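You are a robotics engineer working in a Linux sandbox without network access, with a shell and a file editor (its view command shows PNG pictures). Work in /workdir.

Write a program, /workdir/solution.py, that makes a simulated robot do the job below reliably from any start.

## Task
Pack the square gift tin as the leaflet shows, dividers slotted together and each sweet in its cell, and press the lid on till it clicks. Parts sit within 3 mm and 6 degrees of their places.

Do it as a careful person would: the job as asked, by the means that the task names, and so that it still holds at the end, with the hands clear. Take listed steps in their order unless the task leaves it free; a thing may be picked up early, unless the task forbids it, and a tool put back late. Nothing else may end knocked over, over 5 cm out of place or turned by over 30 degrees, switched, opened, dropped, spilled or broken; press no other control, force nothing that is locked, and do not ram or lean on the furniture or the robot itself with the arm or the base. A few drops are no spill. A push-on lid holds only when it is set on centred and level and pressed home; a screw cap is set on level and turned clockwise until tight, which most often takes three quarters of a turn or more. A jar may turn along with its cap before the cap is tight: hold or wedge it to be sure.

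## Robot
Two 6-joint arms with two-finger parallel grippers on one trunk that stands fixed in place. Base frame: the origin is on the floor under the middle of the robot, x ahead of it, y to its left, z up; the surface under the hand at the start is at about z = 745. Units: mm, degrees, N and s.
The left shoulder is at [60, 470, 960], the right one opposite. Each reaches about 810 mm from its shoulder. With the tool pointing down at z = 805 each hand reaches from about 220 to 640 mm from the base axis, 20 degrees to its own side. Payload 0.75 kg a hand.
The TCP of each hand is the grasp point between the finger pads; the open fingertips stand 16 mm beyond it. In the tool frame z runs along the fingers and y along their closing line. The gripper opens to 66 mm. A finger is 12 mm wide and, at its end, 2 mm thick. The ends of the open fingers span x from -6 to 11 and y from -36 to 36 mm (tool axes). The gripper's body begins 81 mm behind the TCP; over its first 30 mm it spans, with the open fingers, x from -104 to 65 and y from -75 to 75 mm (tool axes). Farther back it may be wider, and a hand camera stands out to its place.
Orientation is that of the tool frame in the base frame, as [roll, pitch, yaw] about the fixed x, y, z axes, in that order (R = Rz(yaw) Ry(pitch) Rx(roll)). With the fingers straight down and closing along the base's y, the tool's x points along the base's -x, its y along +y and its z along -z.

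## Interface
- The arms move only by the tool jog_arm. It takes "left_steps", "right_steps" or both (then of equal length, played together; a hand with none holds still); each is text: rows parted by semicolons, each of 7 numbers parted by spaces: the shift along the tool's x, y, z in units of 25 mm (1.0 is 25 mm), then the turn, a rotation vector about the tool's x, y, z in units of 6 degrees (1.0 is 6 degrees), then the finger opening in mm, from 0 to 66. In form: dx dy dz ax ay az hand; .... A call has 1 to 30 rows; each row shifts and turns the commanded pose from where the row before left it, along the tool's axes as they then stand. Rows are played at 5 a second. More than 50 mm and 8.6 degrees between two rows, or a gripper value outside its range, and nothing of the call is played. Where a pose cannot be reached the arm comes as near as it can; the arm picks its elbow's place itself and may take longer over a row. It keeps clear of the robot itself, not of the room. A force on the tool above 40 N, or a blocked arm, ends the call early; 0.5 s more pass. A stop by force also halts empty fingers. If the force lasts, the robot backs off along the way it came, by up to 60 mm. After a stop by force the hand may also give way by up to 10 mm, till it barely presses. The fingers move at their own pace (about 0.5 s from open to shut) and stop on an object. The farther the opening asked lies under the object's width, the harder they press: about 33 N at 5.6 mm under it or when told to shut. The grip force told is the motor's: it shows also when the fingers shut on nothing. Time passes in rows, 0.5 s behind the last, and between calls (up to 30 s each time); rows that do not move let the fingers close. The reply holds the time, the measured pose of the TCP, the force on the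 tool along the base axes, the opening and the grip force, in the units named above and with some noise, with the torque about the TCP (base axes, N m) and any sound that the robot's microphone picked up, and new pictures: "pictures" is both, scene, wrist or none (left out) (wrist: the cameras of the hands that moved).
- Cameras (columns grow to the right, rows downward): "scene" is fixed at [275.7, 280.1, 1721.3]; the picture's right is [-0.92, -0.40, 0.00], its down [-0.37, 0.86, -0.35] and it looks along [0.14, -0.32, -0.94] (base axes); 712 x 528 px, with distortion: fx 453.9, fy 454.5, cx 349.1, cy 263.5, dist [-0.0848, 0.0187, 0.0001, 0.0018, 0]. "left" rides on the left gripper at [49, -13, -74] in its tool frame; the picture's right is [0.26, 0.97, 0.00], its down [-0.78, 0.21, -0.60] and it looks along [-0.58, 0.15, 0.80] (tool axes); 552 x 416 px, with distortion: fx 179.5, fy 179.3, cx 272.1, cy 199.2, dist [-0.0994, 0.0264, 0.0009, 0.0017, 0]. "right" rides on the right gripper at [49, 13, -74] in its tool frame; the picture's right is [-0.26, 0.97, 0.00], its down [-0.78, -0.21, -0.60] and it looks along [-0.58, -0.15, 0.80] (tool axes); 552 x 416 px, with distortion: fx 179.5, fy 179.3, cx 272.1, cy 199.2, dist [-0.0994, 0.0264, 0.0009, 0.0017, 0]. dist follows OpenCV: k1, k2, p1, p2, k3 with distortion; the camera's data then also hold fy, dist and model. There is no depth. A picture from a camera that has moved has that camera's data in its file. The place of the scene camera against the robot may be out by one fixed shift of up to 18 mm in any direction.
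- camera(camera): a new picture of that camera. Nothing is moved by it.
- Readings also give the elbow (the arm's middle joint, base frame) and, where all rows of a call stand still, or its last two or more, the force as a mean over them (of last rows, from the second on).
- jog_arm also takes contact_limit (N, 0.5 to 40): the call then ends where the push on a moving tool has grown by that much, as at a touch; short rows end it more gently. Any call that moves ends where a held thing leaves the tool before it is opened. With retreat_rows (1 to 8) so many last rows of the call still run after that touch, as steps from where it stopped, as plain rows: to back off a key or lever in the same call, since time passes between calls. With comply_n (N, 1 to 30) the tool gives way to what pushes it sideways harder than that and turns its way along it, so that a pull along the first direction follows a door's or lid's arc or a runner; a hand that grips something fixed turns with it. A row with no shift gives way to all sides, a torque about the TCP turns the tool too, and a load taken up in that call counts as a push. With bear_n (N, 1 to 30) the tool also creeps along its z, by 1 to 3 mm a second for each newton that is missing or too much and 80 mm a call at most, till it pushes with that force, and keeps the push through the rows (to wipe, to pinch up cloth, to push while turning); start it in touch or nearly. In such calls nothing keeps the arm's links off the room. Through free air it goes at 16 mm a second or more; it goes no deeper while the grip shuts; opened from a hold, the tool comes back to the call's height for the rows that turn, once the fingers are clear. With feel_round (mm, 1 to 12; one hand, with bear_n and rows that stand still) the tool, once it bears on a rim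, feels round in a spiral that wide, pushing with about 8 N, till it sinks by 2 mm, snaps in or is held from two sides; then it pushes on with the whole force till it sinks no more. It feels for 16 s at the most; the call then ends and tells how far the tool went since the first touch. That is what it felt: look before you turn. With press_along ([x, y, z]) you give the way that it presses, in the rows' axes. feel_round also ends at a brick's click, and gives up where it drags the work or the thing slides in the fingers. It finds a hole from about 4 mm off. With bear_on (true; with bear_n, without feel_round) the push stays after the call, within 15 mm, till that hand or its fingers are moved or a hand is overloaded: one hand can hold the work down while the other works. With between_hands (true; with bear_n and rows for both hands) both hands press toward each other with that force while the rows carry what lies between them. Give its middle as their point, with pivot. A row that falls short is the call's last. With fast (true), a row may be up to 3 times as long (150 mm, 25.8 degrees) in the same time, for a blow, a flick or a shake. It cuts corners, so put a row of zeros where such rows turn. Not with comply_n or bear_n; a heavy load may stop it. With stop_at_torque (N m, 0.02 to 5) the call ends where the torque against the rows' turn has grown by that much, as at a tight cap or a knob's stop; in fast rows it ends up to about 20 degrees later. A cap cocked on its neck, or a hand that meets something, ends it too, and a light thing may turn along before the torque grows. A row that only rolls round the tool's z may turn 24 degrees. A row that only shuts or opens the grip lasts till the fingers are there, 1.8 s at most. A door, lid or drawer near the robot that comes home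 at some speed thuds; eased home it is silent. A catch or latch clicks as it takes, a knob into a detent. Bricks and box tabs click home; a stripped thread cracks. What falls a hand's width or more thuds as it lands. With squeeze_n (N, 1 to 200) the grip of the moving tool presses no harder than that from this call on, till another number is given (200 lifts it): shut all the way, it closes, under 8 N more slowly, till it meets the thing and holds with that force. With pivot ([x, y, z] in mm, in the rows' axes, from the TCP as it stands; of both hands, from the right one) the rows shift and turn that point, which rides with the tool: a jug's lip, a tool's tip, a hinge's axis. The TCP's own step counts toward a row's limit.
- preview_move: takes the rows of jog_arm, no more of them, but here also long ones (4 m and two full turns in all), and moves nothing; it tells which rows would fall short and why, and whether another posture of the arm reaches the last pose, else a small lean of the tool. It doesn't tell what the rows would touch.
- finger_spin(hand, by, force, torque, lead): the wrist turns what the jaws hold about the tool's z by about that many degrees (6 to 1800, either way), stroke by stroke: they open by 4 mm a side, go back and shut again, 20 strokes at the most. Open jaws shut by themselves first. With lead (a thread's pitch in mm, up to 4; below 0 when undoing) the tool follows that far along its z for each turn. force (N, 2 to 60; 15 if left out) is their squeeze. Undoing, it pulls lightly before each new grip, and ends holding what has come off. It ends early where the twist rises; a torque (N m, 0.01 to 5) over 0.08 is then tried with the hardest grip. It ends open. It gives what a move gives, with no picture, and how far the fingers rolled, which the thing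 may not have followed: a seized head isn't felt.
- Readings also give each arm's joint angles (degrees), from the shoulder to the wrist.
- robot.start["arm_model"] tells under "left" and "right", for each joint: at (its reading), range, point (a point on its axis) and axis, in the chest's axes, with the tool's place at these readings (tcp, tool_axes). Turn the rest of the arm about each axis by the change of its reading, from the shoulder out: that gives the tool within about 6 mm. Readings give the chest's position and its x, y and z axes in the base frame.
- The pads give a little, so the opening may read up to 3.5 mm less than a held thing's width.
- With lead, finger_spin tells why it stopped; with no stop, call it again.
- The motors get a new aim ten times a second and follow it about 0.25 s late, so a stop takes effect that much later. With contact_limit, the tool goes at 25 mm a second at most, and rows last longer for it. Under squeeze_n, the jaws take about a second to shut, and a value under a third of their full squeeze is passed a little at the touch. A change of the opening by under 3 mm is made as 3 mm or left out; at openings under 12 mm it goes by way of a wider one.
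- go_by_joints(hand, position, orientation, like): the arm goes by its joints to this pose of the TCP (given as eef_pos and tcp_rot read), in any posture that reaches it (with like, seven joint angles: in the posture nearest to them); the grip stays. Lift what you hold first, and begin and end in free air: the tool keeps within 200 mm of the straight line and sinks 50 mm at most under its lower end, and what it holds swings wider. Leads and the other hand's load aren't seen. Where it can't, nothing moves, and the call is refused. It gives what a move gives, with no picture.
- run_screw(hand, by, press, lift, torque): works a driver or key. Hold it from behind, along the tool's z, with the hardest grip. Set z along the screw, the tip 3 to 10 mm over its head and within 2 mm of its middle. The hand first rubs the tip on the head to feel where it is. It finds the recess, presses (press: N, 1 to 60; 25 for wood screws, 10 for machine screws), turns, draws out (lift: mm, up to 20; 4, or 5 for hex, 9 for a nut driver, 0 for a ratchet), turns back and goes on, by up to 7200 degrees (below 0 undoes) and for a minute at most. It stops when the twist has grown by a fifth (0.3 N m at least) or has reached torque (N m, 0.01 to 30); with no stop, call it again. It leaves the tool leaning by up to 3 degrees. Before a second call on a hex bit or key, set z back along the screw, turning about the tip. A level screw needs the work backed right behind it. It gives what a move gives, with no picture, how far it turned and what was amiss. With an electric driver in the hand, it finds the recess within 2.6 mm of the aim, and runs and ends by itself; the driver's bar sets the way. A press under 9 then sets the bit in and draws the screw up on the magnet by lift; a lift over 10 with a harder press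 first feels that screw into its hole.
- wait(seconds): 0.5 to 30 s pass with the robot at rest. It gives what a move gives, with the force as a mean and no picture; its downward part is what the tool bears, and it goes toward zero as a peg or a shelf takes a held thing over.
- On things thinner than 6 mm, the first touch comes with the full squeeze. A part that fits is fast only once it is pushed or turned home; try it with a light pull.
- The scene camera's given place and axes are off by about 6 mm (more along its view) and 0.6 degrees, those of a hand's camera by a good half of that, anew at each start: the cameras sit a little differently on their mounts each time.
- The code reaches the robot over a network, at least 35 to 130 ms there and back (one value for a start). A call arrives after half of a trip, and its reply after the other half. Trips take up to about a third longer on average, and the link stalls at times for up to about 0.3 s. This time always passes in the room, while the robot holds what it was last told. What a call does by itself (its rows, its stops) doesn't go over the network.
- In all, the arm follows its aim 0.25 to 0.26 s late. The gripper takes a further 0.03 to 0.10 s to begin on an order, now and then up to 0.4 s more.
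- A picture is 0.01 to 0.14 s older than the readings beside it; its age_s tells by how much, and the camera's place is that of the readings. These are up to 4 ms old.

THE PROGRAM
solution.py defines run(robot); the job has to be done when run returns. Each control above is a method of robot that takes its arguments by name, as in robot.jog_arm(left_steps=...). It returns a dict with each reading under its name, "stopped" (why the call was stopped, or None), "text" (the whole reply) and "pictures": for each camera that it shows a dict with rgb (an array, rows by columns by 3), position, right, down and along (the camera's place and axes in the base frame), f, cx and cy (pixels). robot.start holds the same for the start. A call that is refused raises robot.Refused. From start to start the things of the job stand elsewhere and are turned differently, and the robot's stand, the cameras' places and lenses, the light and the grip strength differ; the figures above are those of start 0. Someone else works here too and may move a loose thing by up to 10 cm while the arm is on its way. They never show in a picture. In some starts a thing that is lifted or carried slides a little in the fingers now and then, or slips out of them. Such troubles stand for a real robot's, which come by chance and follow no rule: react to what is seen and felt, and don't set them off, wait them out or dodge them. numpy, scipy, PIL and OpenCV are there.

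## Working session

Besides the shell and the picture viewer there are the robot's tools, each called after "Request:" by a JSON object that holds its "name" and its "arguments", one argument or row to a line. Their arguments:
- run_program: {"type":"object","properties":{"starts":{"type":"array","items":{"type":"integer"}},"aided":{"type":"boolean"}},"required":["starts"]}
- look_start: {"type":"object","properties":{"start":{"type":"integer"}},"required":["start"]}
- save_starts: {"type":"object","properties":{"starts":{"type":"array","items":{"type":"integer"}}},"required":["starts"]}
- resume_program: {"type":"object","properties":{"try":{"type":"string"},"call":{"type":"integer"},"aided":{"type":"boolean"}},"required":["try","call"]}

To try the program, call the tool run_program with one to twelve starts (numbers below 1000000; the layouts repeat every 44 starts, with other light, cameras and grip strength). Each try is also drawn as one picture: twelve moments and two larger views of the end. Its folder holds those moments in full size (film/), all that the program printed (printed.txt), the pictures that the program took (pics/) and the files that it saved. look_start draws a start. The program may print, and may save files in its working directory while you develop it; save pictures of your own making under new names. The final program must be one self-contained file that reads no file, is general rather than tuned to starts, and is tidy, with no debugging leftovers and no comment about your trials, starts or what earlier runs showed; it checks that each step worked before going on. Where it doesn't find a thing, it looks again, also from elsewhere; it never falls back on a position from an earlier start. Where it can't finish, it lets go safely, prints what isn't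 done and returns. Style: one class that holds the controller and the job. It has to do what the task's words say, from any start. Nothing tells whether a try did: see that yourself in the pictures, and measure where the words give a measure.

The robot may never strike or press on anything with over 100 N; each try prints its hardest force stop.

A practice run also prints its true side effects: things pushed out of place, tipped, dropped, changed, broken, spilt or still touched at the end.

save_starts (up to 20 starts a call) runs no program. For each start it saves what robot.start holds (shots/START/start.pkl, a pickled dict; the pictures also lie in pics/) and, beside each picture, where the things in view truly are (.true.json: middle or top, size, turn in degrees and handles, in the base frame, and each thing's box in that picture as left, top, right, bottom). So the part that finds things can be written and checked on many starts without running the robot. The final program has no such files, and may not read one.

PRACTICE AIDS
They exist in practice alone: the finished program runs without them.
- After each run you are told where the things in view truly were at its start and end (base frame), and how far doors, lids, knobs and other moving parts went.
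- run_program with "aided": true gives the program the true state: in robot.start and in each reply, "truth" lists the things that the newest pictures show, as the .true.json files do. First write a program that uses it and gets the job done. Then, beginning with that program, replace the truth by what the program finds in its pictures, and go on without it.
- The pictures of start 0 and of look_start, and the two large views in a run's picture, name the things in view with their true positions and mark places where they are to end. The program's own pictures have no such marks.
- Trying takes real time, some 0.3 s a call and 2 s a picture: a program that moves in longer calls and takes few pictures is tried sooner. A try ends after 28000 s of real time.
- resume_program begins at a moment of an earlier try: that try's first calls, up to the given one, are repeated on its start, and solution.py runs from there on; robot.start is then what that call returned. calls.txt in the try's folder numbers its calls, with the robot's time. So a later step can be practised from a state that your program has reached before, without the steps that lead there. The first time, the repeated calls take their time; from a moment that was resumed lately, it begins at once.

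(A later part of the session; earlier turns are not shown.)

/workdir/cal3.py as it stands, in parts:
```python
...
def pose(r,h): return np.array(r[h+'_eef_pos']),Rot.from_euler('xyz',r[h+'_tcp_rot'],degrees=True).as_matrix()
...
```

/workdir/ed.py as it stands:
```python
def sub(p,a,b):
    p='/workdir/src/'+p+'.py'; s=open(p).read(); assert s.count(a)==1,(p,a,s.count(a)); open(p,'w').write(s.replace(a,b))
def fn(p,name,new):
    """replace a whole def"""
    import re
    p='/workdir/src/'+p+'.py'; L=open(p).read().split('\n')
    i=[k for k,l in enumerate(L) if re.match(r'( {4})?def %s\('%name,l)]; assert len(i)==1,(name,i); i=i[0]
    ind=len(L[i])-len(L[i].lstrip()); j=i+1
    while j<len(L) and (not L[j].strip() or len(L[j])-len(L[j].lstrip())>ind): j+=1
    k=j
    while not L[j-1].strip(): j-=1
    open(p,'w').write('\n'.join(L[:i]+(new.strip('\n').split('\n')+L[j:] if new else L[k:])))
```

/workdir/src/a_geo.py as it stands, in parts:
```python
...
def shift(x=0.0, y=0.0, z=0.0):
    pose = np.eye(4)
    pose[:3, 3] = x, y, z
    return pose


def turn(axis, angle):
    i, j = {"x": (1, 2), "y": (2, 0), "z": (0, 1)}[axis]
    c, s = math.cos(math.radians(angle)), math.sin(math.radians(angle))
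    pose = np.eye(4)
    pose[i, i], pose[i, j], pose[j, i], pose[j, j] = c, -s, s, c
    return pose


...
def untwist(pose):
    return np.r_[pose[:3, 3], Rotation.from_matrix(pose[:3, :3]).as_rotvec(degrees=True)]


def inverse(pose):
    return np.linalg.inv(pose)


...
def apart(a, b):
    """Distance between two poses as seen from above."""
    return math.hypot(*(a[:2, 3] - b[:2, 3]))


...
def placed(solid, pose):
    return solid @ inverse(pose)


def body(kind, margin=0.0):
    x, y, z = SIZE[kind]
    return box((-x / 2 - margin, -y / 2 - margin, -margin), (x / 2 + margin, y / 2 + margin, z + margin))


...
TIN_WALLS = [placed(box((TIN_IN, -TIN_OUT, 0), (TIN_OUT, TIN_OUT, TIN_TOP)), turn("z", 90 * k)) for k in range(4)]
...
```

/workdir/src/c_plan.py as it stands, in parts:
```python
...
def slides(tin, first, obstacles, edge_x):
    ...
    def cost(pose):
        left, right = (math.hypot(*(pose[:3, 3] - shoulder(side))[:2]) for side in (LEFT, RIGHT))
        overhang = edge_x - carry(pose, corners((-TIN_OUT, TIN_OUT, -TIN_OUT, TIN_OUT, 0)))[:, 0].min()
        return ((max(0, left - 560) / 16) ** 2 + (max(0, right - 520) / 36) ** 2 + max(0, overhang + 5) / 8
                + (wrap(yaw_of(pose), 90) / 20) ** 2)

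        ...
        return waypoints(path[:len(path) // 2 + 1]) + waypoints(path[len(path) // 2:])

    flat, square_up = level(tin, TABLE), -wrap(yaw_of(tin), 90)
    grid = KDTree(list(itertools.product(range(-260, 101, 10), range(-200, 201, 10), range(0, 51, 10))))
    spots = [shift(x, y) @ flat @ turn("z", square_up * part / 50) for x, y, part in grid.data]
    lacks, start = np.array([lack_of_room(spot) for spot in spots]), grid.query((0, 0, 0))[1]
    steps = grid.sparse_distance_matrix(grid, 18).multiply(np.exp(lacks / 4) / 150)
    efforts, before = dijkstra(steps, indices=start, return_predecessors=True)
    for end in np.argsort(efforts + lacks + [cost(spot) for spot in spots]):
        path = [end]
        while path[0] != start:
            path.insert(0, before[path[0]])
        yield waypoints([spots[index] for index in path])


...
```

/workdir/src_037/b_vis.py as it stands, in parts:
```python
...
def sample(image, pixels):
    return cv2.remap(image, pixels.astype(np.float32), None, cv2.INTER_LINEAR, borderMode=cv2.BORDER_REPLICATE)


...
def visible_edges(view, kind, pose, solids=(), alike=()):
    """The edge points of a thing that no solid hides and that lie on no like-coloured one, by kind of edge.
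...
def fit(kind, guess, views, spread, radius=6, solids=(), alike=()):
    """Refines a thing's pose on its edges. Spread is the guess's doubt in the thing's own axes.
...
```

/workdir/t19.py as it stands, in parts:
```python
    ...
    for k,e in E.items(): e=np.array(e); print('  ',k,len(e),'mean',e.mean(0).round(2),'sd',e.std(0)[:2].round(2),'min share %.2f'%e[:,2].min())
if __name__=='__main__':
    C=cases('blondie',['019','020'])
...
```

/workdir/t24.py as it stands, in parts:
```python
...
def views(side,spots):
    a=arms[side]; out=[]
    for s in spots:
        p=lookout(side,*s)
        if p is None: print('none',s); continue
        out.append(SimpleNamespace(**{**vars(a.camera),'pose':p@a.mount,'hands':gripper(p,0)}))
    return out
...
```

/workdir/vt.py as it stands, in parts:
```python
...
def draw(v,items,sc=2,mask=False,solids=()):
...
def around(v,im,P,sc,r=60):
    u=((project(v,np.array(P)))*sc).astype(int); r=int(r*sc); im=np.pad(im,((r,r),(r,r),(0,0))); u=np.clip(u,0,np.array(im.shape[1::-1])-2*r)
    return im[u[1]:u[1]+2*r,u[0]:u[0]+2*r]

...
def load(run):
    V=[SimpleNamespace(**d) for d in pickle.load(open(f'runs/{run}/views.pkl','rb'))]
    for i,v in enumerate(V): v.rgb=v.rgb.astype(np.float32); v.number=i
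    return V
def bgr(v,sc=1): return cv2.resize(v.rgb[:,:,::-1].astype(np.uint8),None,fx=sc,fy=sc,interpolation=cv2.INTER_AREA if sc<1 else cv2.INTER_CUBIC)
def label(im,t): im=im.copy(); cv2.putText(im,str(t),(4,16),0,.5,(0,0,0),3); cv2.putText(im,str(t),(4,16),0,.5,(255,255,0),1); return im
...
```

```bash
cd /workdir && cat > /tmp/p1.py <<'E'
from ed import *
sub('c_plan','np.argsort(efforts + lacks + [cost(spot) for spot in spots])','np.argsort(efforts + lacks + np.exp(lacks / 4) + [cost(spot) for spot in spots])')
E
PYTHONPATH=.:$PYTHONPATH python /tmp/p1.py; grep -n HOVER src/*.py; cat lays.py; cat syn.py; grep -n "blondie" runs/040_start120/log.txt | head -120
```

```text
src/c_plan.py:14:HOVER = TABLE + TIN_TOP + 16.0      # a carried thing's foot stays this high
src/c_plan.py:155:    if not (reachable(side, tool) and reachable(side, shift(z=max(20, HOVER - pose[2, 3])) @ tool)):
src/f_hand.py:54:        rise = HOVER - ((here @ arm.hold)[2, 3] if arm.load else carry(here, TIP)[2])
src/f_hand.py:62:        over = self.holding(side, target, HOVER - TABLE - target[2, 3])
src/f_hand.py:85:        swept = [carry(level(target, z) @ turn("y", tilt), other) for z in (target[2, 3], HOVER) for tilt in (-5, 5)]
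from vt import *
import os
exec(open('src/c_plan.py').read()); exec(open('src/d_ctl.py').read().split('class ')[0])
def layout(s):
    th={}
    for c in('scene','left','right'):
        f=f'shots/{s}/pics/000_{c}.true.json'
        if os.path.exists(f):
            for t in json.load(open(f))['things']:
                if 'size' in t and 'yaw' in t: th[tuple(t['centre'])]=t
    return truths(th.values())
LAY={s:layout(s) for s in range(44)}; LAY={s:T for s,T in LAY.items() if T}
def tray_of(T):
    sw=[p[:2,3] for k in('fudge','blondie') for p in T[k]]
    m,sz,a=cv2.minAreaRect(np.float32(sw)); return border(shift(*m,TABLE)@turn('z',a),sz[0]+82,sz[1]+82)
def obst(T): return np.concatenate([border(T['lid'][0],194,194)]+[border(c,182,24) for c in T['card']]+[tray_of(T)])
from lays import *
f=lambda p:'(%d,%d,%d)'%(*p[:2,3],round(wrap(yaw_of(p),180)))
G={'tin':['tin'],'lid':['lid'],'rack':['card'],'tray':list(SWEETS)}
mid=lambda T,g:np.mean([p[:2,3] for k in G[g] for p in T[k]],0)
def synth(rnd):
    L=list(LAY.values()); common=lambda T:np.mean([mid(T,g) for g in G],0)
    while True:
        c=common(L[rnd.integers(len(L))])+rnd.normal(0,6,2); T={}
        for g in G:
            S=L[rnd.integers(len(L))]; m=mid(S,g); to=c+(m-common(S))+rnd.normal(0,10,2)
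            X=shift(*to)@turn('z',rnd.normal(0,3))@shift(*-m)
            for k in G[g]: T[k]=[X@p for p in S[k]]
        B=[border(T['tin'][0],186,186),border(T['lid'][0],194,194),np.concatenate([border(c,182,24) for c in T['card']]),tray_of(T)]
        if any(apart(p,shift(*shoulder(RIGHT if k in SWEETS else LEFT)))>675 for k in T if k!='tin' for p in T[k]) or min(apart(T['tin'][0],shift(*shoulder(h))) for h in OTHER)>685: continue
        if all(clearance(a*(1,1,0),b*(1,1,0))>6 for a,b in itertools.combinations(B,2)): return T
def job(T):
    first=T['tin'][0]; O=obst(T); edge=np.r_[O,border(first,186,186)][:,0].min()-15; T={k:list(v) for k,v in T.items()}
    for p in itertools.islice(slides(first,first,O,edge),40):
        w=min((plan(h,'tin',first,p[-1],first) for h in OTHER),key=lambda w:w.cost)
        if w.cost<math.inf: break
    else: return math.inf,f(first)+' NO WAY'
    room=lambda p:np.abs(carry(inverse(p),O)[:,:2]).max(1).min()-TIN_OUT
    least=min(room(blend(a,b,t)) for a,b in zip([first]+p,p) for t in np.linspace(0,1,15))
    tin=p[-1]; o='%s->%s legs %d room %.0f'%(f(first),f(tin),len(p),least); worst=0; todo=list(STEPS)
    for kind,places in LEAFLET:
        o+=' '+kind[0]+':'
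        for place in sorted(places,key=lambda place:-apart(tin@place,shift(*shoulder(RIGHT)))):
            empty=[c for k,c in todo if k=='snowball']
            for i in np.argsort([-apart(q,shift(*shoulder(RIGHT))) for q in T[kind]]):
                w=route(kind,level(T[kind][i]),place,tin,empty)
                if w.cost<math.inf: break
            if not T[kind]: continue
            del T[kind][i]; todo=[t for t in todo if t[1] is not place]; worst=max(worst,w.cost)
            o+='%.0f%s '%(w.cost,'' if w.stop is place else '*')
            if w.cost<math.inf: print('W',kind,w.side,'via' if w.stop is not place else 'direct','end' if kind=='card' and w.grip[0,3]<-20 else '','steep' if abs(np.degrees(np.arcsin(w.grip[2,0])))>26 else '','cross' if w.cost>40 else '',file=sys.stderr)
    return worst,o
if sys.argv[1]=='real':
    for s in map(int,sys.argv[2:]): t=time.time(); print(s,job(LAY[s])[1],'%.0fs'%(time.time()-t),flush=True)
else:
    for s in range(int(sys.argv[1]),int(sys.argv[2])):
        T=synth(np.random.default_rng(s)); w,o=job(T); print(s,'WORST %.0f'%w,o,'lid',f(T['lid'][0]),'rack',mid(T,'rack').round(),'tray',mid(T,'tray').round(),flush=True)
77:    fit blondie [17] at [ 541.8 -298.   748.7] 76.0 d [ 0.3 -2.3 -0.3  0.   0.   1. ] n 75 1.00
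87:    fit blondie [18] at [ 342.7 -372.6  748.8] 2.1 d [-0.3 -0.4 -0.2 -0.  -0.   2.1] n 76 0.99
88:  stock [('blondie', [542.0, -298.0], 76, 0.99), ('blondie', [343.0, -373.0], 2, 0.98), ('fudge', [480.0, -264.0], 93, 0.99), ('fudge', [354.0, -253.0], 77, 0.98), ('fudge', [470.0, -384.0], 78, 0.96), ('fudge', [408.0, -350.0], 84, 0.96)]
519:SNAP 335 ('blondie', array([0., 0., 4.])) t 676
520:  PICK right blondie [ 542. -298.] [0. 0.] cost 1.6 lean 0 roll 0 0 yaw -14 turn 0 notch 0.00
525:    fit blondie [119] at [ 539.9 -298.8  748. ] 77.6 d [-1.2  1.7 -0.7 -0.  -0.   1.7] n 77 1.00
528:    fit blondie [120] at [ 540.1 -298.7  747.6] 77.8 d [ 0.1 -0.2 -0.4 -0.1 -0.   0.2] n 76 1.00
535:    fit blondie [121] at [306.3 -52.3 814.7] 90.6 d [ 0.4 -0.4  0.8 -0.  -0.5  0. ] n 55 1.00
536:   follow blondie in tin [ 0.17  0.66 69.94] [  0.27   0.04 -89.83] tip [ 0.21  0.38 10.8 ]
539:    fit blondie [122] at [307.5 -50.6 787.2] 90.4 d [-0.   0.1 -0.1  0.   0.   0.2] n 55 1.00
540:   follow blondie in tin [-1.01 -0.85 42.57] [  0.08  -0.15 -90.06] tip [ 0.25  0.27 10.87]
547:    fit blondie [123] at [306.8 -51.5 748.8] -179.4 d [-0.3  0.1  0.1 -0.   0.   0.1] n 58 0.75
548:  OFFSET blondie [0. 0. 4.] [-0.22 -0.    0.05 -0.04  0.01  0.23]
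549:SNAP 356 ('blondie', array([ 0.,  0., 22.])) t 718
550:  PICK right blondie [ 343. -373.] [0. 0.] cost 0.7 lean 0 roll 0 0 yaw 2 turn -90 notch 0.00
555:    fit blondie [124] at [ 340.9 -373.8  748.4] 2.0 d [-1.9 -1.2 -0.5  0.  -0.  -0.1] n 77 1.00
558:    fit blondie [125] at [ 341.2 -373.8  747.8] 2.0 d [ 0.4  0.  -0.6  0.  -0.  -0. ] n 77 1.00
564:    fit blondie [126] at [305.5 -51.6 814.9] 90.5 d [-0.1 -0.3  0.6 -0.1 -0.2  0.2] n 32 1.00
565:   follow blondie in tin [ 1.04 -0.24 70.19] [  0.07  -0.25 -89.95] tip [-0.11  0.26 10.02]
568:    fit blondie [127] at [306.9 -52.9 786.1] 90.2 d [-0.   0.  -0.1  0.1 -0.  -0.1] n 26 1.00
569:   follow blondie in tin [-0.32  1.36 41.39] [  0.06   0.2  -90.18] tip [-0.07  0.25 10.16]
577:    fit blondie [128] at [306.5 -56.7 766.6] 89.4 d [-5.1  0.1 -0.  -0.  -0.  -1. ] n 14 0.47
578:  OFFSET blondie [ 0.  0. 22.] [ 0.05  5.37  0.04  0.08  0.01 -0.97]
579:  PICK right blondie [307. -57.] [0. 0.] cost 0.9 lean 0 roll 0 0 yaw 89 turn -90 notch 0.00
584:    fit blondie [129] at [306.7 -57.4 766.6] 87.7 d [-0.7 -0.2 -0.  -0.  -0.  -1.7] n 10 0.40
586:    fit blondie [130] at [307.7 -56.7 766.6] 89.3 d [-0.  -1.1  0.   0.  -0.  -0.1] n 0 0.00
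588:    fit blondie [131] at [306.2 -56.7 766.6] 91.0 d [-0.   0.3 -0.  -0.  -0.   1.6] n 7 0.35
589:TROUBLE the blondie is not where it was
590:SNAP 388 ('blondie', array([ 0.,  0., 22.])) t 765
612:    fit blondie [132, 133, 134, 135, 136, 137, 138, 139] at [306.4 -51.1 768.3] 178.8 d [ 0.1  0.1  1.1  0.   0.  -1.5] n 168 0.80
613:    fit blondie [132, 133, 134, 135, 136, 137, 138, 139] at [ 246.8 -111.2  749.3] -179.7 d [ 0.  -0.1 -0.   0.   0.  -0. ] n 0 0.00
614:    fit blondie [132, 133, 134, 135, 136, 137, 138, 139] at [ 258.6 -108.6  749.3] 178.8 d [-11.8  -2.6   0.    0.   -0.   -1.5] n 14 0.05
615:    fit blondie [132, 133, 134, 135, 136, 137, 138, 139] at [246.2   8.7 749.2] -179.7 d [ 0. -0.  0.  0. -0. -0.] n 0 0.00
616:    fit blondie [132, 133, 134, 135, 136, 137, 138, 139] at [246.2   8.7 749.2] -179.7 d [ 0.  0.  0.  0. -0.  0.] n 0 0.00
617:    fit blondie [132, 133, 134, 135, 136, 137, 138, 139] at [ 367.  -110.7  749.3] -179.7 d [-0.2  0.   0.   0.  -0.   0. ] n 0 0.00
618:    fit blondie [132, 133, 134, 135, 136, 137, 138, 139] at [ 367.3 -110.7  749.3] -179.6 d [-0.4  0.   0.   0.  -0.   0.1] n 0 0.00
619:    fit blondie [132, 133, 134, 135, 136, 137, 138, 139] at [366.2   9.3 749.1] -179.7 d [-0. -0.  0.  0. -0. -0.] n 0 0.00
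620:    fit blondie [132, 133, 134, 135, 136, 137, 138, 139] at [366.2   9.3 749.1] -179.7 d [-0.  0.  0.  0. -0. -0.] n 0 0.00
621:    fit blondie [132, 133, 134, 135, 136, 137, 138, 139] at [246.5 -51.3 749.2] -179.7 d [ 0.  0.  0.  0.  0. -0.] n 0 0.00
622:    fit blondie [132, 133, 134, 135, 136, 137, 138, 139] at [246.5 -51.3 749.2] -179.7 d [ 0.  0.  0.  0.  0. -0.] n 0 0.00
623:    fit blondie [132, 133, 134, 135, 136, 137, 138, 139] at [ 306.8 -111.   749.3] -179.7 d [-0.  0.  0.  0.  0. -0.] n 0 0.00
624:    fit blondie [132, 133, 134, 135, 136, 137, 138, 139] at [ 312.  -110.7  749.3] -177.4 d [-5.2 -0.2  0.   0.  -0.   2.3] n 4 0.01
625:    fit blondie [132, 133, 134, 135, 136, 137, 138, 139] at [366.5 -50.7 749.2] -179.7 d [ 0.  0.  0.  0. -0. -0.] n 0 0.00
626:    fit blondie [132, 133, 134, 135, 136, 137, 138, 139] at [366.5 -50.7 749.2] -179.7 d [ 0.  0.  0.  0. -0. -0.] n 0 0.00
627:    fit blondie [132, 133, 134, 135, 136, 137, 138, 139] at [306.2   9.  749.1] -179.7 d [ 0.  0. -0.  0. -0. -0.] n 0 0.00
628:    fit blondie [132, 133, 134, 135, 136, 137, 138, 139] at [306.2   9.  749.1] -179.7 d [ 0.  0. -0.  0. -0. -0.] n 0 0.00
629:  PICK right blondie [306. -51.] [0. 0.] cost 0.9 lean 0 roll 0 0 yaw 89 turn 0 notch 0.00
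634:    fit blondie [140] at [306.3 -51.1 768.3] 178.2 d [ 0.2 -0.  -0.  -0.   0.  -0.6] n 11 0.41
636:    fit blondie [141] at [306.6 -51.8 768.3] 179.0 d [-0.2  0.7  0.  -0.   0.   0.2] n 2 0.07
638:    fit blondie [142] at [306.1 -51.5 768.3] 179.4 d [ 0.3  0.4 -0.  -0.   0.   0.6] n 12 0.43
639:TROUBLE the blondie is not where it was
640:SNAP 415 ('blondie', array([ 0.,  0., 22.])) t 812
662:    fit blondie [143, 144, 145, 146, 147, 148, 149, 150] at [306.8 -51.5 767.9] 179.5 d [-0.1 -0.1  1.1  0.   0.  -0.9] n 166 0.81
663:    fit blondie [143, 144, 145, 146, 147, 148, 149, 150] at [ 247.  -111.9  748.6] -179.6 d [ 0. -0. -0.  0. -0.  0.] n 0 0.00
664:    fit blondie [143, 144, 145, 146, 147, 148, 149, 150] at [ 247.  -111.8  748.6] -179.5 d [ 0.  -0.1 -0.   0.  -0.   0.1] n 0 0.00
665:    fit blondie [143, 144, 145, 146, 147, 148, 149, 150] at [246.2   8.1 749.1] -179.6 d [ 0.  0.  0. -0. -0. -0.] n 0 0.00
666:    fit blondie [143, 144, 145, 146, 147, 148, 149, 150] at [246.2   8.1 749.1] -179.6 d [ 0.  0. -0. -0. -0.  0.] n 0 0.00
667:    fit blondie [143, 144, 145, 146, 147, 148, 149, 150] at [ 355.8 -110.9  748.6] 178.1 d [11.2 -0.3 -0.  -0.   0.  -2.3] n 5 0.02
668:    fit blondie [143, 144, 145, 146, 147, 148, 149, 150] at [ 364.4 -111.5  748.6] 177.8 d [ 2.6  0.4 -0.  -0.   0.  -2.5] n 5 0.01
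669:    fit blondie [143, 144, 145, 146, 147, 148, 149, 150] at [366.2   8.9 749. ] -179.6 d [ 0.  0.  0. -0. -0.  0.] n 0 0.00
670:    fit blondie [143, 144, 145, 146, 147, 148, 149, 150] at [366.2   8.9 749. ] -179.6 d [ 0.  0. -0.  0. -0.  0.] n 0 0.00
671:    fit blondie [143, 144, 145, 146, 147, 148, 149, 150] at [246.6 -51.9 748.8] -179.6 d [ 0.  0.  0. -0. -0.  0.] n 0 0.00
672:    fit blondie [143, 144, 145, 146, 147, 148, 149, 150] at [246.6 -51.9 748.8] -179.6 d [ 0.  0.  0.  0. -0.  0.] n 0 0.00
673:    fit blondie [143, 144, 145, 146, 147, 148, 149, 150] at [ 307.  -111.5  748.6] -179.6 d [-0.  0.  0. -0. -0.  0.] n 0 0.00
674:    fit blondie [143, 144, 145, 146, 147, 148, 149, 150] at [ 310.5 -111.2  748.6] -175.2 d [-3.5 -0.3  0.   0.  -0.   4.4] n 2 0.01
675:    fit blondie [143, 144, 145, 146, 147, 148, 149, 150] at [366.6 -51.1 748.8] -179.6 d [ 0. -0.  0. -0. -0.  0.] n 0 0.00
676:    fit blondie [143, 144, 145, 146, 147, 148, 149, 150] at [366.6 -51.1 748.8] -179.6 d [ 0. -0.  0. -0. -0.  0.] n 0 0.00
677:    fit blondie [143, 144, 145, 146, 147, 148, 149, 150] at [306.2   8.5 749. ] -179.6 d [ 0.  0. -0. -0. -0.  0.] n 0 0.00
678:    fit blondie [143, 144, 145, 146, 147, 148, 149, 150] at [301.7   9.  749. ] 172.9 d [ 4.5 -0.6 -0.  -0.   0.  -7.5] n 0 0.00
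679:  PICK right blondie [307. -51.] [0. 0.] cost 0.9 lean 0 roll 0 0 yaw 89 turn 0 notch 0.00
684:    fit blondie [151] at [306.7 -51.4 768. ] 179.5 d [ 0.1 -0.1  0.  -0.   0.   0.1] n 12 0.43
686:    fit blondie [152] at [307.2 -51.6 768. ] 179.6 d [-0.4  0.2  0.  -0.  -0.   0.1] n 4 0.12
688:    fit blondie [153] at [306.5 -51.2 768. ] 178.5 d [ 0.3 -0.3  0.   0.   0.  -1. ] n 8 0.29
689:TROUBLE the blondie is not where it was
690:SNAP 442 ('blondie', array([ 0.,  0., 22.])) t 859
712:    fit blondie [154, 155, 156, 157, 158, 159, 160, 161] at [306.6 -51.1 768.2] 179.2 d [ 0.1  0.   1.1 -0.   0.1 -1.2] n 171 0.82
713:    fit blondie [154, 155, 156, 157, 158, 159, 160, 161] at [ 247.  -111.5  749. ] -179.6 d [ 0.  0.  0.  0. -0. -0.] n 0 0.00
714:    fit blondie [154, 155, 156, 157, 158, 159, 160, 161] at [ 258.3 -109.1  749. ] 178.7 d [-11.2  -2.4   0.    0.   -0.   -1.7] n 8 0.03
715:    fit blondie [154, 155, 156, 157, 158, 159, 160, 161] at [246.3   8.5 749.1] -179.6 d [ 0.  0.  0.  0. -0. -0.] n 0 0.00
716:    fit blondie [154, 155, 156, 157, 158, 159, 160, 161] at [246.3   8.5 749.1] -179.6 d [ 0.  0.  0.  0. -0. -0.] n 0 0.00
717:    fit blondie [154, 155, 156, 157, 158, 159, 160, 161] at [ 367.3 -110.7  749.1] -179.6 d [-0.2 -0.   0.   0.  -0.   0.1] n 0 0.00
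718:    fit blondie [154, 155, 156, 157, 158, 159, 160, 161] at [ 363.9 -113.3  749.1] 179.4 d [ 3.1  2.5 -0.  -0.   0.  -1. ] n 2 0.01
719:    fit blondie [154, 155, 156, 157, 158, 159, 160, 161] at [366.3   9.3 749.1] -179.6 d [ 0.  0.  0.  0. -0. -0.] n 0 0.00
720:    fit blondie [154, 155, 156, 157, 158, 159, 160, 161] at [366.3   9.3 749.1] -179.6 d [ 0.  0.  0.  0. -0. -0.] n 0 0.00
721:    fit blondie [154, 155, 156, 157, 158, 159, 160, 161] at [246.7 -51.5 749.1] -179.6 d [-0. -0.  0.  0. -0. -0.] n 0 0.00
722:    fit blondie [154, 155, 156, 157, 158, 159, 160, 161] at [246.7 -51.5 749.1] -179.6 d [ 0. -0.  0. -0. -0. -0.] n 0 0.00
723:    fit blondie [154, 155, 156, 157, 158, 159, 160, 161] at [ 307.  -111.1  749.1] -179.6 d [ 0. -0.  0.  0. -0. -0.] n 0 0.00
724:    fit blondie [154, 155, 156, 157, 158, 159, 160, 161] at [ 311.4 -110.8  749.1] -175.9 d [-4.4 -0.3  0.   0.  -0.   3.7] n 5 0.01
725:    fit blondie [154, 155, 156, 157, 158, 159, 160, 161] at [366.7 -50.7 749.1] -179.6 d [ 0. -0.  0.  0. -0. -0.] n 0 0.00
726:    fit blondie [154, 155, 156, 157, 158, 159, 160, 161] at [366.7 -50.7 749.1] -179.6 d [ 0. -0. -0.  0.  0. -0.] n 0 0.00
727:    fit blondie [154, 155, 156, 157, 158, 159, 160, 161] at [306.3   8.9 749.1] -179.6 d [ 0.  0.  0.  0. -0. -0.] n 0 0.00
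728:    fit blondie [154, 155, 156, 157, 158, 159, 160, 161] at [306.3   8.9 749.1] -179.6 d [ 0.  0.  0.  0. -0. -0.] n 0 0.00
729:  PICK right blondie [307. -51.] [0. 0.] cost 0.9 lean 0 roll 0 0 yaw 89 turn 0 notch 0.00
734:    fit blondie [162] at [306.7 -51.1 768.2] 178.2 d [-0.2  0.   0.  -0.  -0.  -1. ] n 10 0.37
736:    fit blondie [163] at [306.9 -51.6 768.2] 179.2 d [-0.4  0.5 -0.  -0.  -0.  -0. ] n 4 0.13
738:    fit blondie [164] at [305.9 -51.4 768.2] 178.8 d [ 0.7  0.3  0.  -0.   0.  -0.4] n 10 0.34
739:TROUBLE the blondie is not where it was
740:SNAP 469 ('blondie', array([ 0.,  0., 22.])) t 907
762:    fit blondie [165, 166, 167, 168, 169, 170, 171, 172] at [306.6 -51.3 768.1] 179.2 d [ 0.   0.   1.  -0.   0.1 -1.2] n 152 0.72
763:    fit blondie [165, 166, 167, 168, 169, 170, 171, 172] at [ 247.1 -111.5  749. ] -179.6 d [ 0.  -0.2 -0.   0.  -0.   0. ] n 0 0.00
764:    fit blondie [165, 166, 167, 168, 169, 170, 171, 172] at [ 249.9 -109.9  749. ] -178.4 d [-2.8 -1.7 -0.   0.  -0.   1.2] n 0 0.00
765:    fit blondie [165, 166, 167, 168, 169, 170, 171, 172] at [246.2   8.3 749.1] -179.6 d [ 0.  0. -0. -0.  0. -0.] n 0 0.00
766:    fit blondie [165, 166, 167, 168, 169, 170, 171, 172] at [246.2   8.3 749.1] -179.6 d [ 0.  0.  0. -0. -0. -0.] n 0 0.00
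767:    fit blondie [165, 166, 167, 168, 169, 170, 171, 172] at [ 367.1 -110.9  749. ] -179.6 d [-0. -0.  0.  0. -0. -0.] n 0 0.00
768:    fit blondie [165, 166, 167, 168, 169, 170, 171, 172] at [ 367.  -109.4  749. ] -177.0 d [ 0.1 -1.5 -0.   0.  -0.   2.6] n 0 0.00
769:    fit blondie [165, 166, 167, 168, 169, 170, 171, 172] at [366.2   9.1 749.1] -179.6 d [-0. -0.  0. -0.  0. -0.] n 0 0.00
770:    fit blondie [165, 166, 167, 168, 169, 170, 171, 172] at [366.2   9.1 749.1] -179.6 d [-0. -0.  0. -0. -0. -0.] n 0 0.00
771:    fit blondie [165, 166, 167, 168, 169, 170, 171, 172] at [246.7 -51.7 749.1] -179.6 d [ 0.  0. -0. -0.  0. -0.] n 0 0.00
772:    fit blondie [165, 166, 167, 168, 169, 170, 171, 172] at [246.7 -51.7 749.1] -179.6 d [ 0.  0.  0.  0. -0. -0.] n 0 0.00
773:    fit blondie [165, 166, 167, 168, 169, 170, 171, 172] at [ 307.1 -111.3  749. ] -179.6 d [-0.  0.  0. -0. -0. -0.] n 0 0.00
774:    fit blondie [165, 166, 167, 168, 169, 170, 171, 172] at [ 311.4 -110.8  749. ] -173.1 d [-4.4 -0.5  0.   0.  -0.   6.5] n 2 0.01
775:    fit blondie [165, 166, 167, 168, 169, 170, 171, 172] at [356.8 -50.4 749.1] -176.2 d [ 9.9 -0.5 -0.   0.   0.   3.4] n 3 0.01
776:    fit blondie [165, 166, 167, 168, 169, 170, 171, 172] at [366.8 -52.5 749.1] -176.6 d [-0.1  1.7  0.  -0.  -0.   3. ] n 0 0.00
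777:    fit blondie [165, 166, 167, 168, 169, 170, 171, 172] at [306.2   8.7 749.1] -179.6 d [-0. -0.  0. -0. -0. -0.] n 0 0.00
778:    fit blondie [165, 166, 167, 168, 169, 170, 171, 172] at [306.2   8.7 749.1] -179.6 d [-0. -0.  0. -0. -0. -0.] n 0 0.00
779:  PICK right blondie [307. -51.] [0. 0.] cost 0.9 lean 0 roll 0 0 yaw 89 turn 0 notch 0.00
784:    fit blondie [173] at [306.7 -51.6 768.1] 178.6 d [-0.1  0.3  0.  -0.   0.  -0.5] n 13 0.46
787:    fit blondie [174] at [306.4 -51.6 768.2] -179.9 d [ 0.3 -0.1  0.1 -0.   0.   1.4] n 27 0.90
796:    fit blondie [175] at [307.2 -50.5 814. ] 91.0 d [ 0.9 -0.2 -1.  -0.1 -0.1  0.7] n 33 1.00
797:   follow blondie in tin [-0.6  -0.96 69.48] [ -0.22   0.03 -89.39] tip [ 0.47  0.21 11.07]
```

```bash
cd /workdir && cat > /tmp/b1.py <<'E'
from vt import *
V=load('040_start120')
P=shift(306.6,-51.3,767)@turn('z',-179.6)
ims=[]
for i in (123,128,129,130,131,141,174):
    v=V[i]
    tin=[v.pose@p for k,p,g in v.fits if k=='tin']
    im=bgr(v,5); ims.append(label(around(v,im,P[:3,3]+(0,0,10),5,45),i))
    im2=draw(v,[('blondie',P)],5); ims.append(around(v,im2,P[:3,3]+(0,0,10),5,45))
    if i in(128,130):
        for part in visible_edges(v,'blondie',P):
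            for j in range(0,len(part.pixels),9):
                line=part.pixels[j]+part.normal[j]*np.array([-5,-3,-1.5,0,1.5,3,5])[:,None]
                print(i,part.name,part.pixels[j].round(),sample(v.rgb,line[None])[0].round().astype(int).tolist())
cv2.imwrite('v/a.png',np.vstack([np.hstack(ims[0:8:2]),np.hstack(ims[1:8:2])]))
E
PYTHONPATH=.:$PYTHONPATH python /tmp/b1.py
```

```text
128 orange [253. 132.] [[130, 86, 36], [86, 45, 12], [77, 40, 10], [79, 44, 14], [78, 46, 16], [71, 44, 20], [116, 103, 88]]
128 orange [276. 126.] [[117, 70, 25], [75, 38, 8], [70, 34, 7], [80, 44, 16], [72, 40, 14], [58, 31, 7], [57, 37, 17]]
128 orange [277. 175.] [[172, 145, 94], [166, 147, 95], [164, 144, 95], [120, 98, 60], [51, 35, 7], [38, 27, 6], [34, 27, 5]]
128 orange [299. 162.] [[167, 137, 84], [168, 139, 87], [168, 139, 88], [157, 130, 87], [139, 119, 87], [134, 119, 90], [140, 125, 100]]
128 orange [294. 139.] [[168, 131, 76], [169, 137, 81], [167, 137, 86], [153, 122, 77], [119, 93, 59], [112, 94, 67], [112, 94, 70]]
128 orange [253. 161.] [[167, 130, 78], [169, 122, 70], [149, 105, 60], [153, 125, 90], [161, 148, 119], [159, 151, 123], [120, 113, 89]]
128 orange [292. 128.] [[155, 99, 46], [141, 90, 38], [137, 88, 41], [126, 84, 46], [119, 92, 62], [117, 99, 73], [110, 95, 70]]
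128 shade [287. 129.] [[171, 127, 70], [171, 121, 63], [163, 108, 52], [134, 81, 32], [87, 43, 6], [75, 38, 7], [67, 36, 8]]
128 shade [266. 135.] [[168, 131, 80], [170, 130, 77], [168, 123, 68], [136, 88, 36], [92, 45, 8], [78, 40, 9], [77, 41, 10]]
130 orange [242. 135.] [[167, 135, 82], [102, 59, 19], [86, 46, 13], [90, 51, 20], [90, 60, 33], [113, 95, 77], [174, 169, 164]]
130 orange [261. 129.] [[155, 107, 55], [94, 49, 12], [80, 39, 6], [83, 45, 15], [78, 43, 15], [61, 34, 7], [98, 80, 54]]
130 orange [263. 171.] [[187, 169, 118], [188, 174, 126], [183, 171, 126], [133, 119, 81], [67, 52, 22], [51, 36, 13], [45, 34, 9]]
130 orange [245. 169.] [[186, 174, 128], [186, 173, 125], [180, 161, 113], [137, 112, 71], [86, 65, 33], [61, 51, 25], [44, 42, 17]]
130 orange [238. 151.] [[187, 179, 136], [189, 180, 133], [178, 161, 113], [137, 114, 72], [86, 67, 39], [56, 46, 22], [52, 42, 18]]
130 orange [277. 143.] [[185, 168, 118], [191, 169, 118], [176, 141, 89], [152, 115, 73], [175, 152, 117], [186, 172, 141], [182, 172, 141]]
130 orange [282. 161.] [[186, 176, 127], [189, 176, 126], [186, 164, 115], [166, 141, 99], [167, 151, 116], [166, 153, 124], [158, 148, 120]]
130 shade [282. 163.] [[188, 179, 133], [187, 176, 131], [185, 169, 122], [145, 123, 81], [113, 95, 64], [115, 100, 75], [115, 104, 81]]
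130 shade [277. 147.] [[188, 176, 128], [190, 176, 125], [190, 167, 115], [166, 129, 82], [162, 129, 98], [188, 175, 155], [188, 189, 172]]
130 shade [267. 132.] [[186, 155, 101], [188, 150, 94], [181, 135, 77], [150, 98, 45], [104, 54, 15], [83, 43, 10], [89, 53, 21]]
130 shade [249. 137.] [[191, 172, 122], [186, 165, 113], [188, 157, 103], [159, 117, 65], [107, 62, 21], [88, 46, 13], [91, 53, 20]]
```

View /workdir/v/a.png

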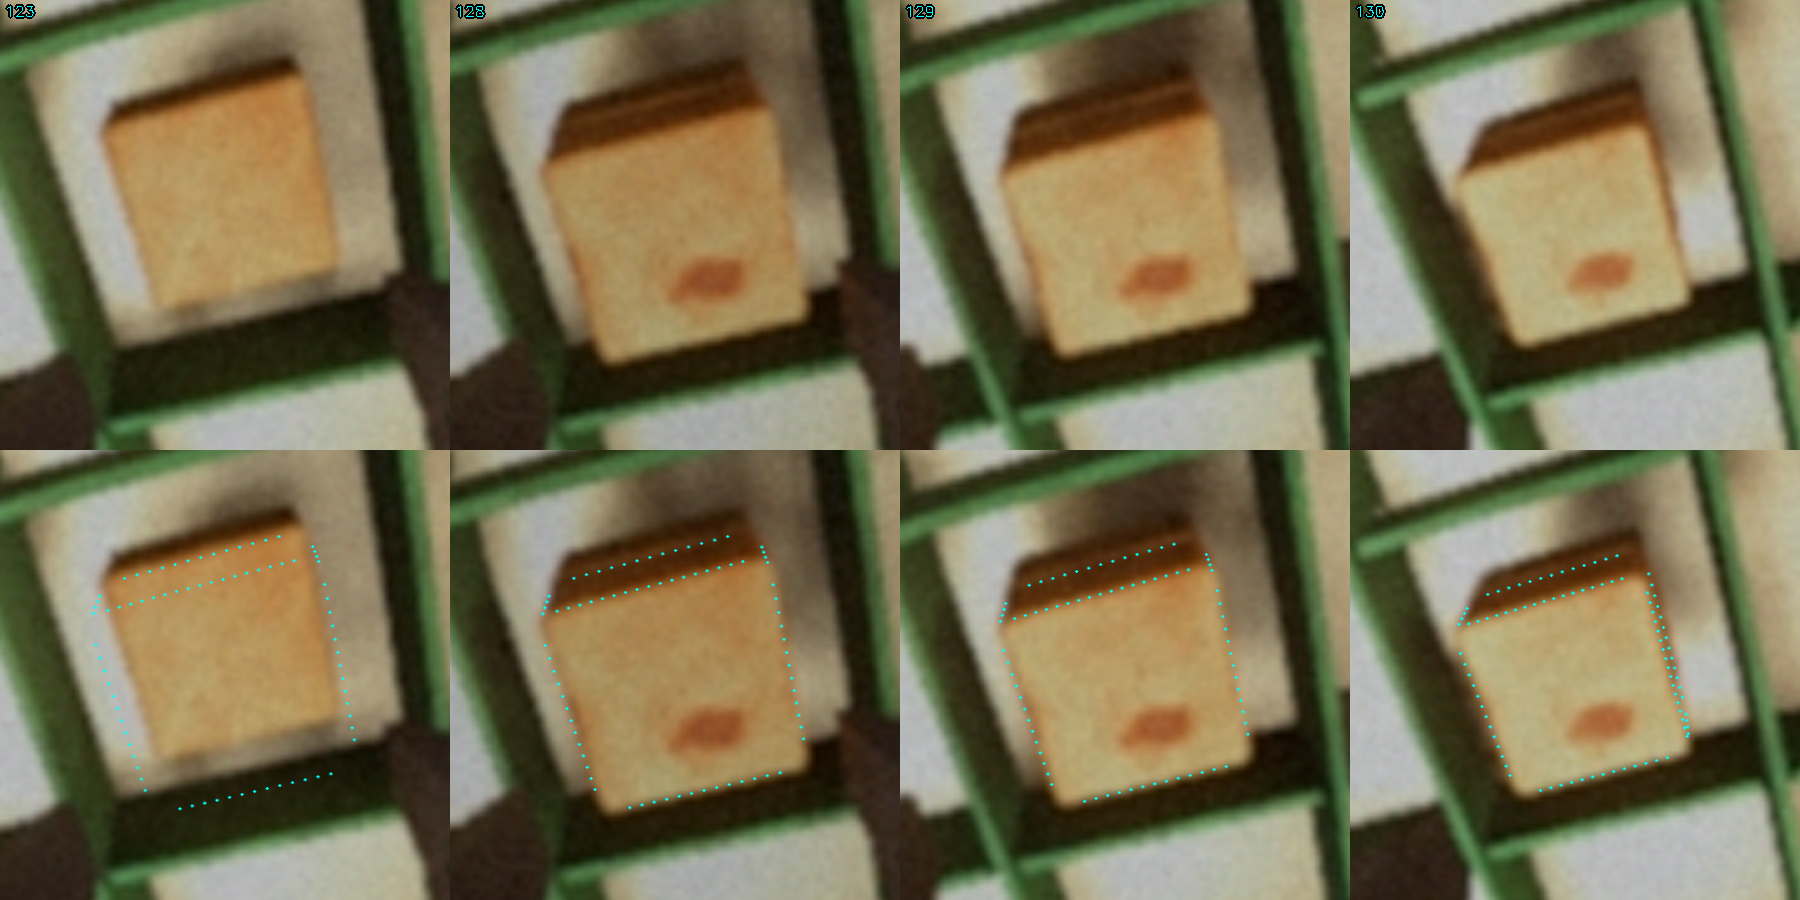

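```bash
cd /workdir && ls runs/*/views.pkl | wc -l; ls runs/*/views.pkl | sed 's/_start.*//' | sort | uniq -c; df -h /workdir | tail -1
cat > /tmp/b2.py <<'E'
from vt import *
import glob
out=[]
for f in sorted(glob.glob('runs/0[34]*/views.pkl')):
    run=f.split('/')[1]
    try: D=pickle.load(open(f,'rb'))
    except Exception as e: print(run,e); continue
    for i,d in enumerate(D):
        if any(k=='blondie' for k,_,_ in d['fits']) and 'look_around' not in d['tag']:
            d['run']=run; d['number']=i; out.append(d)
print(len(out)); pickle.dump(out,open('/tmp/blond.pkl','wb'))
import collections; print(collections.Counter(d['tag'] for d in out))
E
PYTHONPATH=.:$PYTHONPATH python /tmp/b2.py
```

```text
209
     12 runs/008
      3 runs/009
      1 runs/010
      1 runs/011
      3 runs/012
      1 runs/013
      1 runs/014
      1 runs/015
      1 runs/016
      1 runs/017
      1 runs/018
      4 runs/019
      8 runs/020
     12 runs/021
     12 runs/022
     12 runs/023
     12 runs/024
     12 runs/025
     12 runs/026
     12 runs/027
     12 runs/028
     12 runs/029
     12 runs/030
     12 runs/031
      1 runs/032
      1 runs/033
      1 runs/034
     12 runs/035
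      1 runs/036
     12 runs/039
     11 runs/040
/dev/vda        252G   55G   28G  67% /
716
Counter({'follow/follow/look_at_tin': 276, 'pick/hover/confirm': 163, 'pick/pick/confirm': 139, 'pack/pack/look_at_tin': 138})
```

```bash
cd /workdir && rm -f runs/00[89]_*/views.pkl runs/01?_*/views.pkl runs/02[0-5]_*/views.pkl; df -h /workdir | tail -1
cat > /tmp/b3.py <<'E'
from vt import *
import vt, collections
D=pickle.load(open('/tmp/blond.pkl','rb'))
CARDS=[shift(0,y,4) for y in(30,-30)]+[shift(x,0,4)@turn('z',90) for x in(30,-30)]
cases=[]; lasttin={}
for d in D:
    v=SimpleNamespace(**d); v.rgb=v.rgb.astype(np.float32)
    t=[v.pose@p for k,p,g in v.fits if k=='tin']
    if t: lasttin[v.run]=t[-1]
    tin=lasttin.get(v.run); g=[v.pose@g for k,p,g in v.fits if k=='blondie'][0]
    solids=[];alike=[]
    if tin is not None:
        solids=[placed(w,tin) for w in TIN_WALLS]+[placed(body('card',1.5),tin@c) for c in CARDS]
    cls=v.tag.split('/')[0]; intin=tin is not None and apart(g,tin)<30
    if cls=='pack': lasttin[v.run,'n']=lasttin.get((v.run,'n'),0)+1
    upper=(cls!='follow' and intin and g[2,3]>760) or (cls=='follow' and lasttin.get((v.run,'n'),0)>0)
    if upper: alike=[placed(body('blondie',1.5),tin@shift(z=4))]
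    spread={'pack':(3,3,.3,.3,.3,4),'pick':(4,4,.5,.2,.2,3),'follow':(3,1,2.5,.7,.7,3)}[cls]
    cases.append((cls+(' upper' if upper else ''),v,g,spread,solids,alike))
def evaluate():
    return [vt.fit('blondie',g,[v],sp,14,so,al) for c,v,g,sp,so,al in cases]
def report(R,R0):
    for cls in sorted({c[0] for c in cases}):
        I=[i for i,c in enumerate(cases) if c[0]==cls]
        sh=np.array([R[i].share for i in I]); n=np.array([R[i].count for i in I])
        d=np.array([untwist(inverse(R0[i].pose)@R[i].pose) for i in I]); e=np.hypot(d[:,0],d[:,1])
        print('%-13s'%cls,len(I),'share',np.percentile(sh,[0,3,10,50]).round(2),'n',np.percentile(n,[0,3,10,50]),'diff',np.percentile(e,[50,90,97,100]).round(2),'yaw',np.percentile(abs(d[:,5]),[50,90,100]).round(1),'z %.2f'%d[:,2].mean())
if __name__=='__main__':
    R0=evaluate(); pickle.dump(R0,open('/tmp/R0.pkl','wb')); report(R0,R0)
    for c,r in zip(cases,R0):
        if r.share<0.7: print(c[0],c[1].run,c[1].number,r.count,round(r.share,2))
E
time PYTHONPATH=.:$PYTHONPATH python /tmp/b3.py
```

```text
/dev/vda        252G   46G   36G  57% /
follow        110 share [0.47 0.67 0.9  1.  ] n [27.  34.  42.6 54. ] diff [0. 0. 0. 0.] yaw [0. 0. 0.] z 0.00
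follow upper  166 share [0.83 0.9  0.96 1.  ] n [21. 22. 23. 28.] diff [0. 0. 0. 0.] yaw [0. 0. 0.] z 0.00
pack          65 share [0.69 0.75 0.81 0.83] n [45.  52.6 62.  64. ] diff [0. 0. 0. 0.] yaw [0. 0. 0.] z -0.00
pack upper    73 share [0.47 0.77 0.9  1.  ] n [14.  25.  26.2 29. ] diff [0. 0. 0. 0.] yaw [0. 0. 0.] z 0.00
pick          252 share [0.   0.03 0.83 1.  ] n [ 0.    2.53 64.   77.  ] diff [0. 0. 0. 0.] yaw [0. 0. 0.] z 0.00
pick upper    50 share [0.   0.11 0.34 1.  ] n [ 0.    3.47  7.9  29.  ] diff [0. 0. 0. 0.] yaw [0. 0. 0.] z 0.00
pick 030_start132 102 0.0 0.0
pick 030_start132 103 0.0 0.0
pick 030_start132 104 0.0 0.0
follow 030_start136 104 27.0 0.47
pick 030_start136 107 51.0 0.66
follow 030_start142 103 29.0 0.54
pick 031_start154 106 1.0 0.01
pick 031_start154 107 3.0 0.03
pick 031_start154 108 5.0 0.06
pick 035_start119 106 0.0 0.0
pick 035_start119 107 11.0 0.12
pick 035_start119 108 0.0 0.0
pick 035_start160 108 2.0 0.03
pick 035_start160 109 3.0 0.03
pick 035_start160 110 0.0 0.0
pack 039_start85 113 53.0 0.69
follow 040_start10 116 34.0 0.64
pack upper 040_start120 128 14.0 0.47
pick upper 040_start120 129 10.0 0.4
pick upper 040_start120 130 0.0 0.0
pick upper 040_start120 131 7.0 0.35
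pick upper 040_start120 140 11.0 0.41
pick upper 040_start120 141 3.0 0.09
pick upper 040_start120 142 13.0 0.45
pick upper 040_start120 151 12.0 0.43
pick upper 040_start120 152 5.0 0.15
pick upper 040_start120 153 8.0 0.29
pick upper 040_start120 162 11.0 0.38
pick upper 040_start120 163 4.0 0.13
pick upper 040_start120 164 12.0 0.4
pick upper 040_start120 173 13.0 0.46
pack upper 040_start120 177 14.0 0.5
follow 040_start21 119 34.0 0.65
real	0m27.791s
user	0m45.389s
sys	0m3.727s
```

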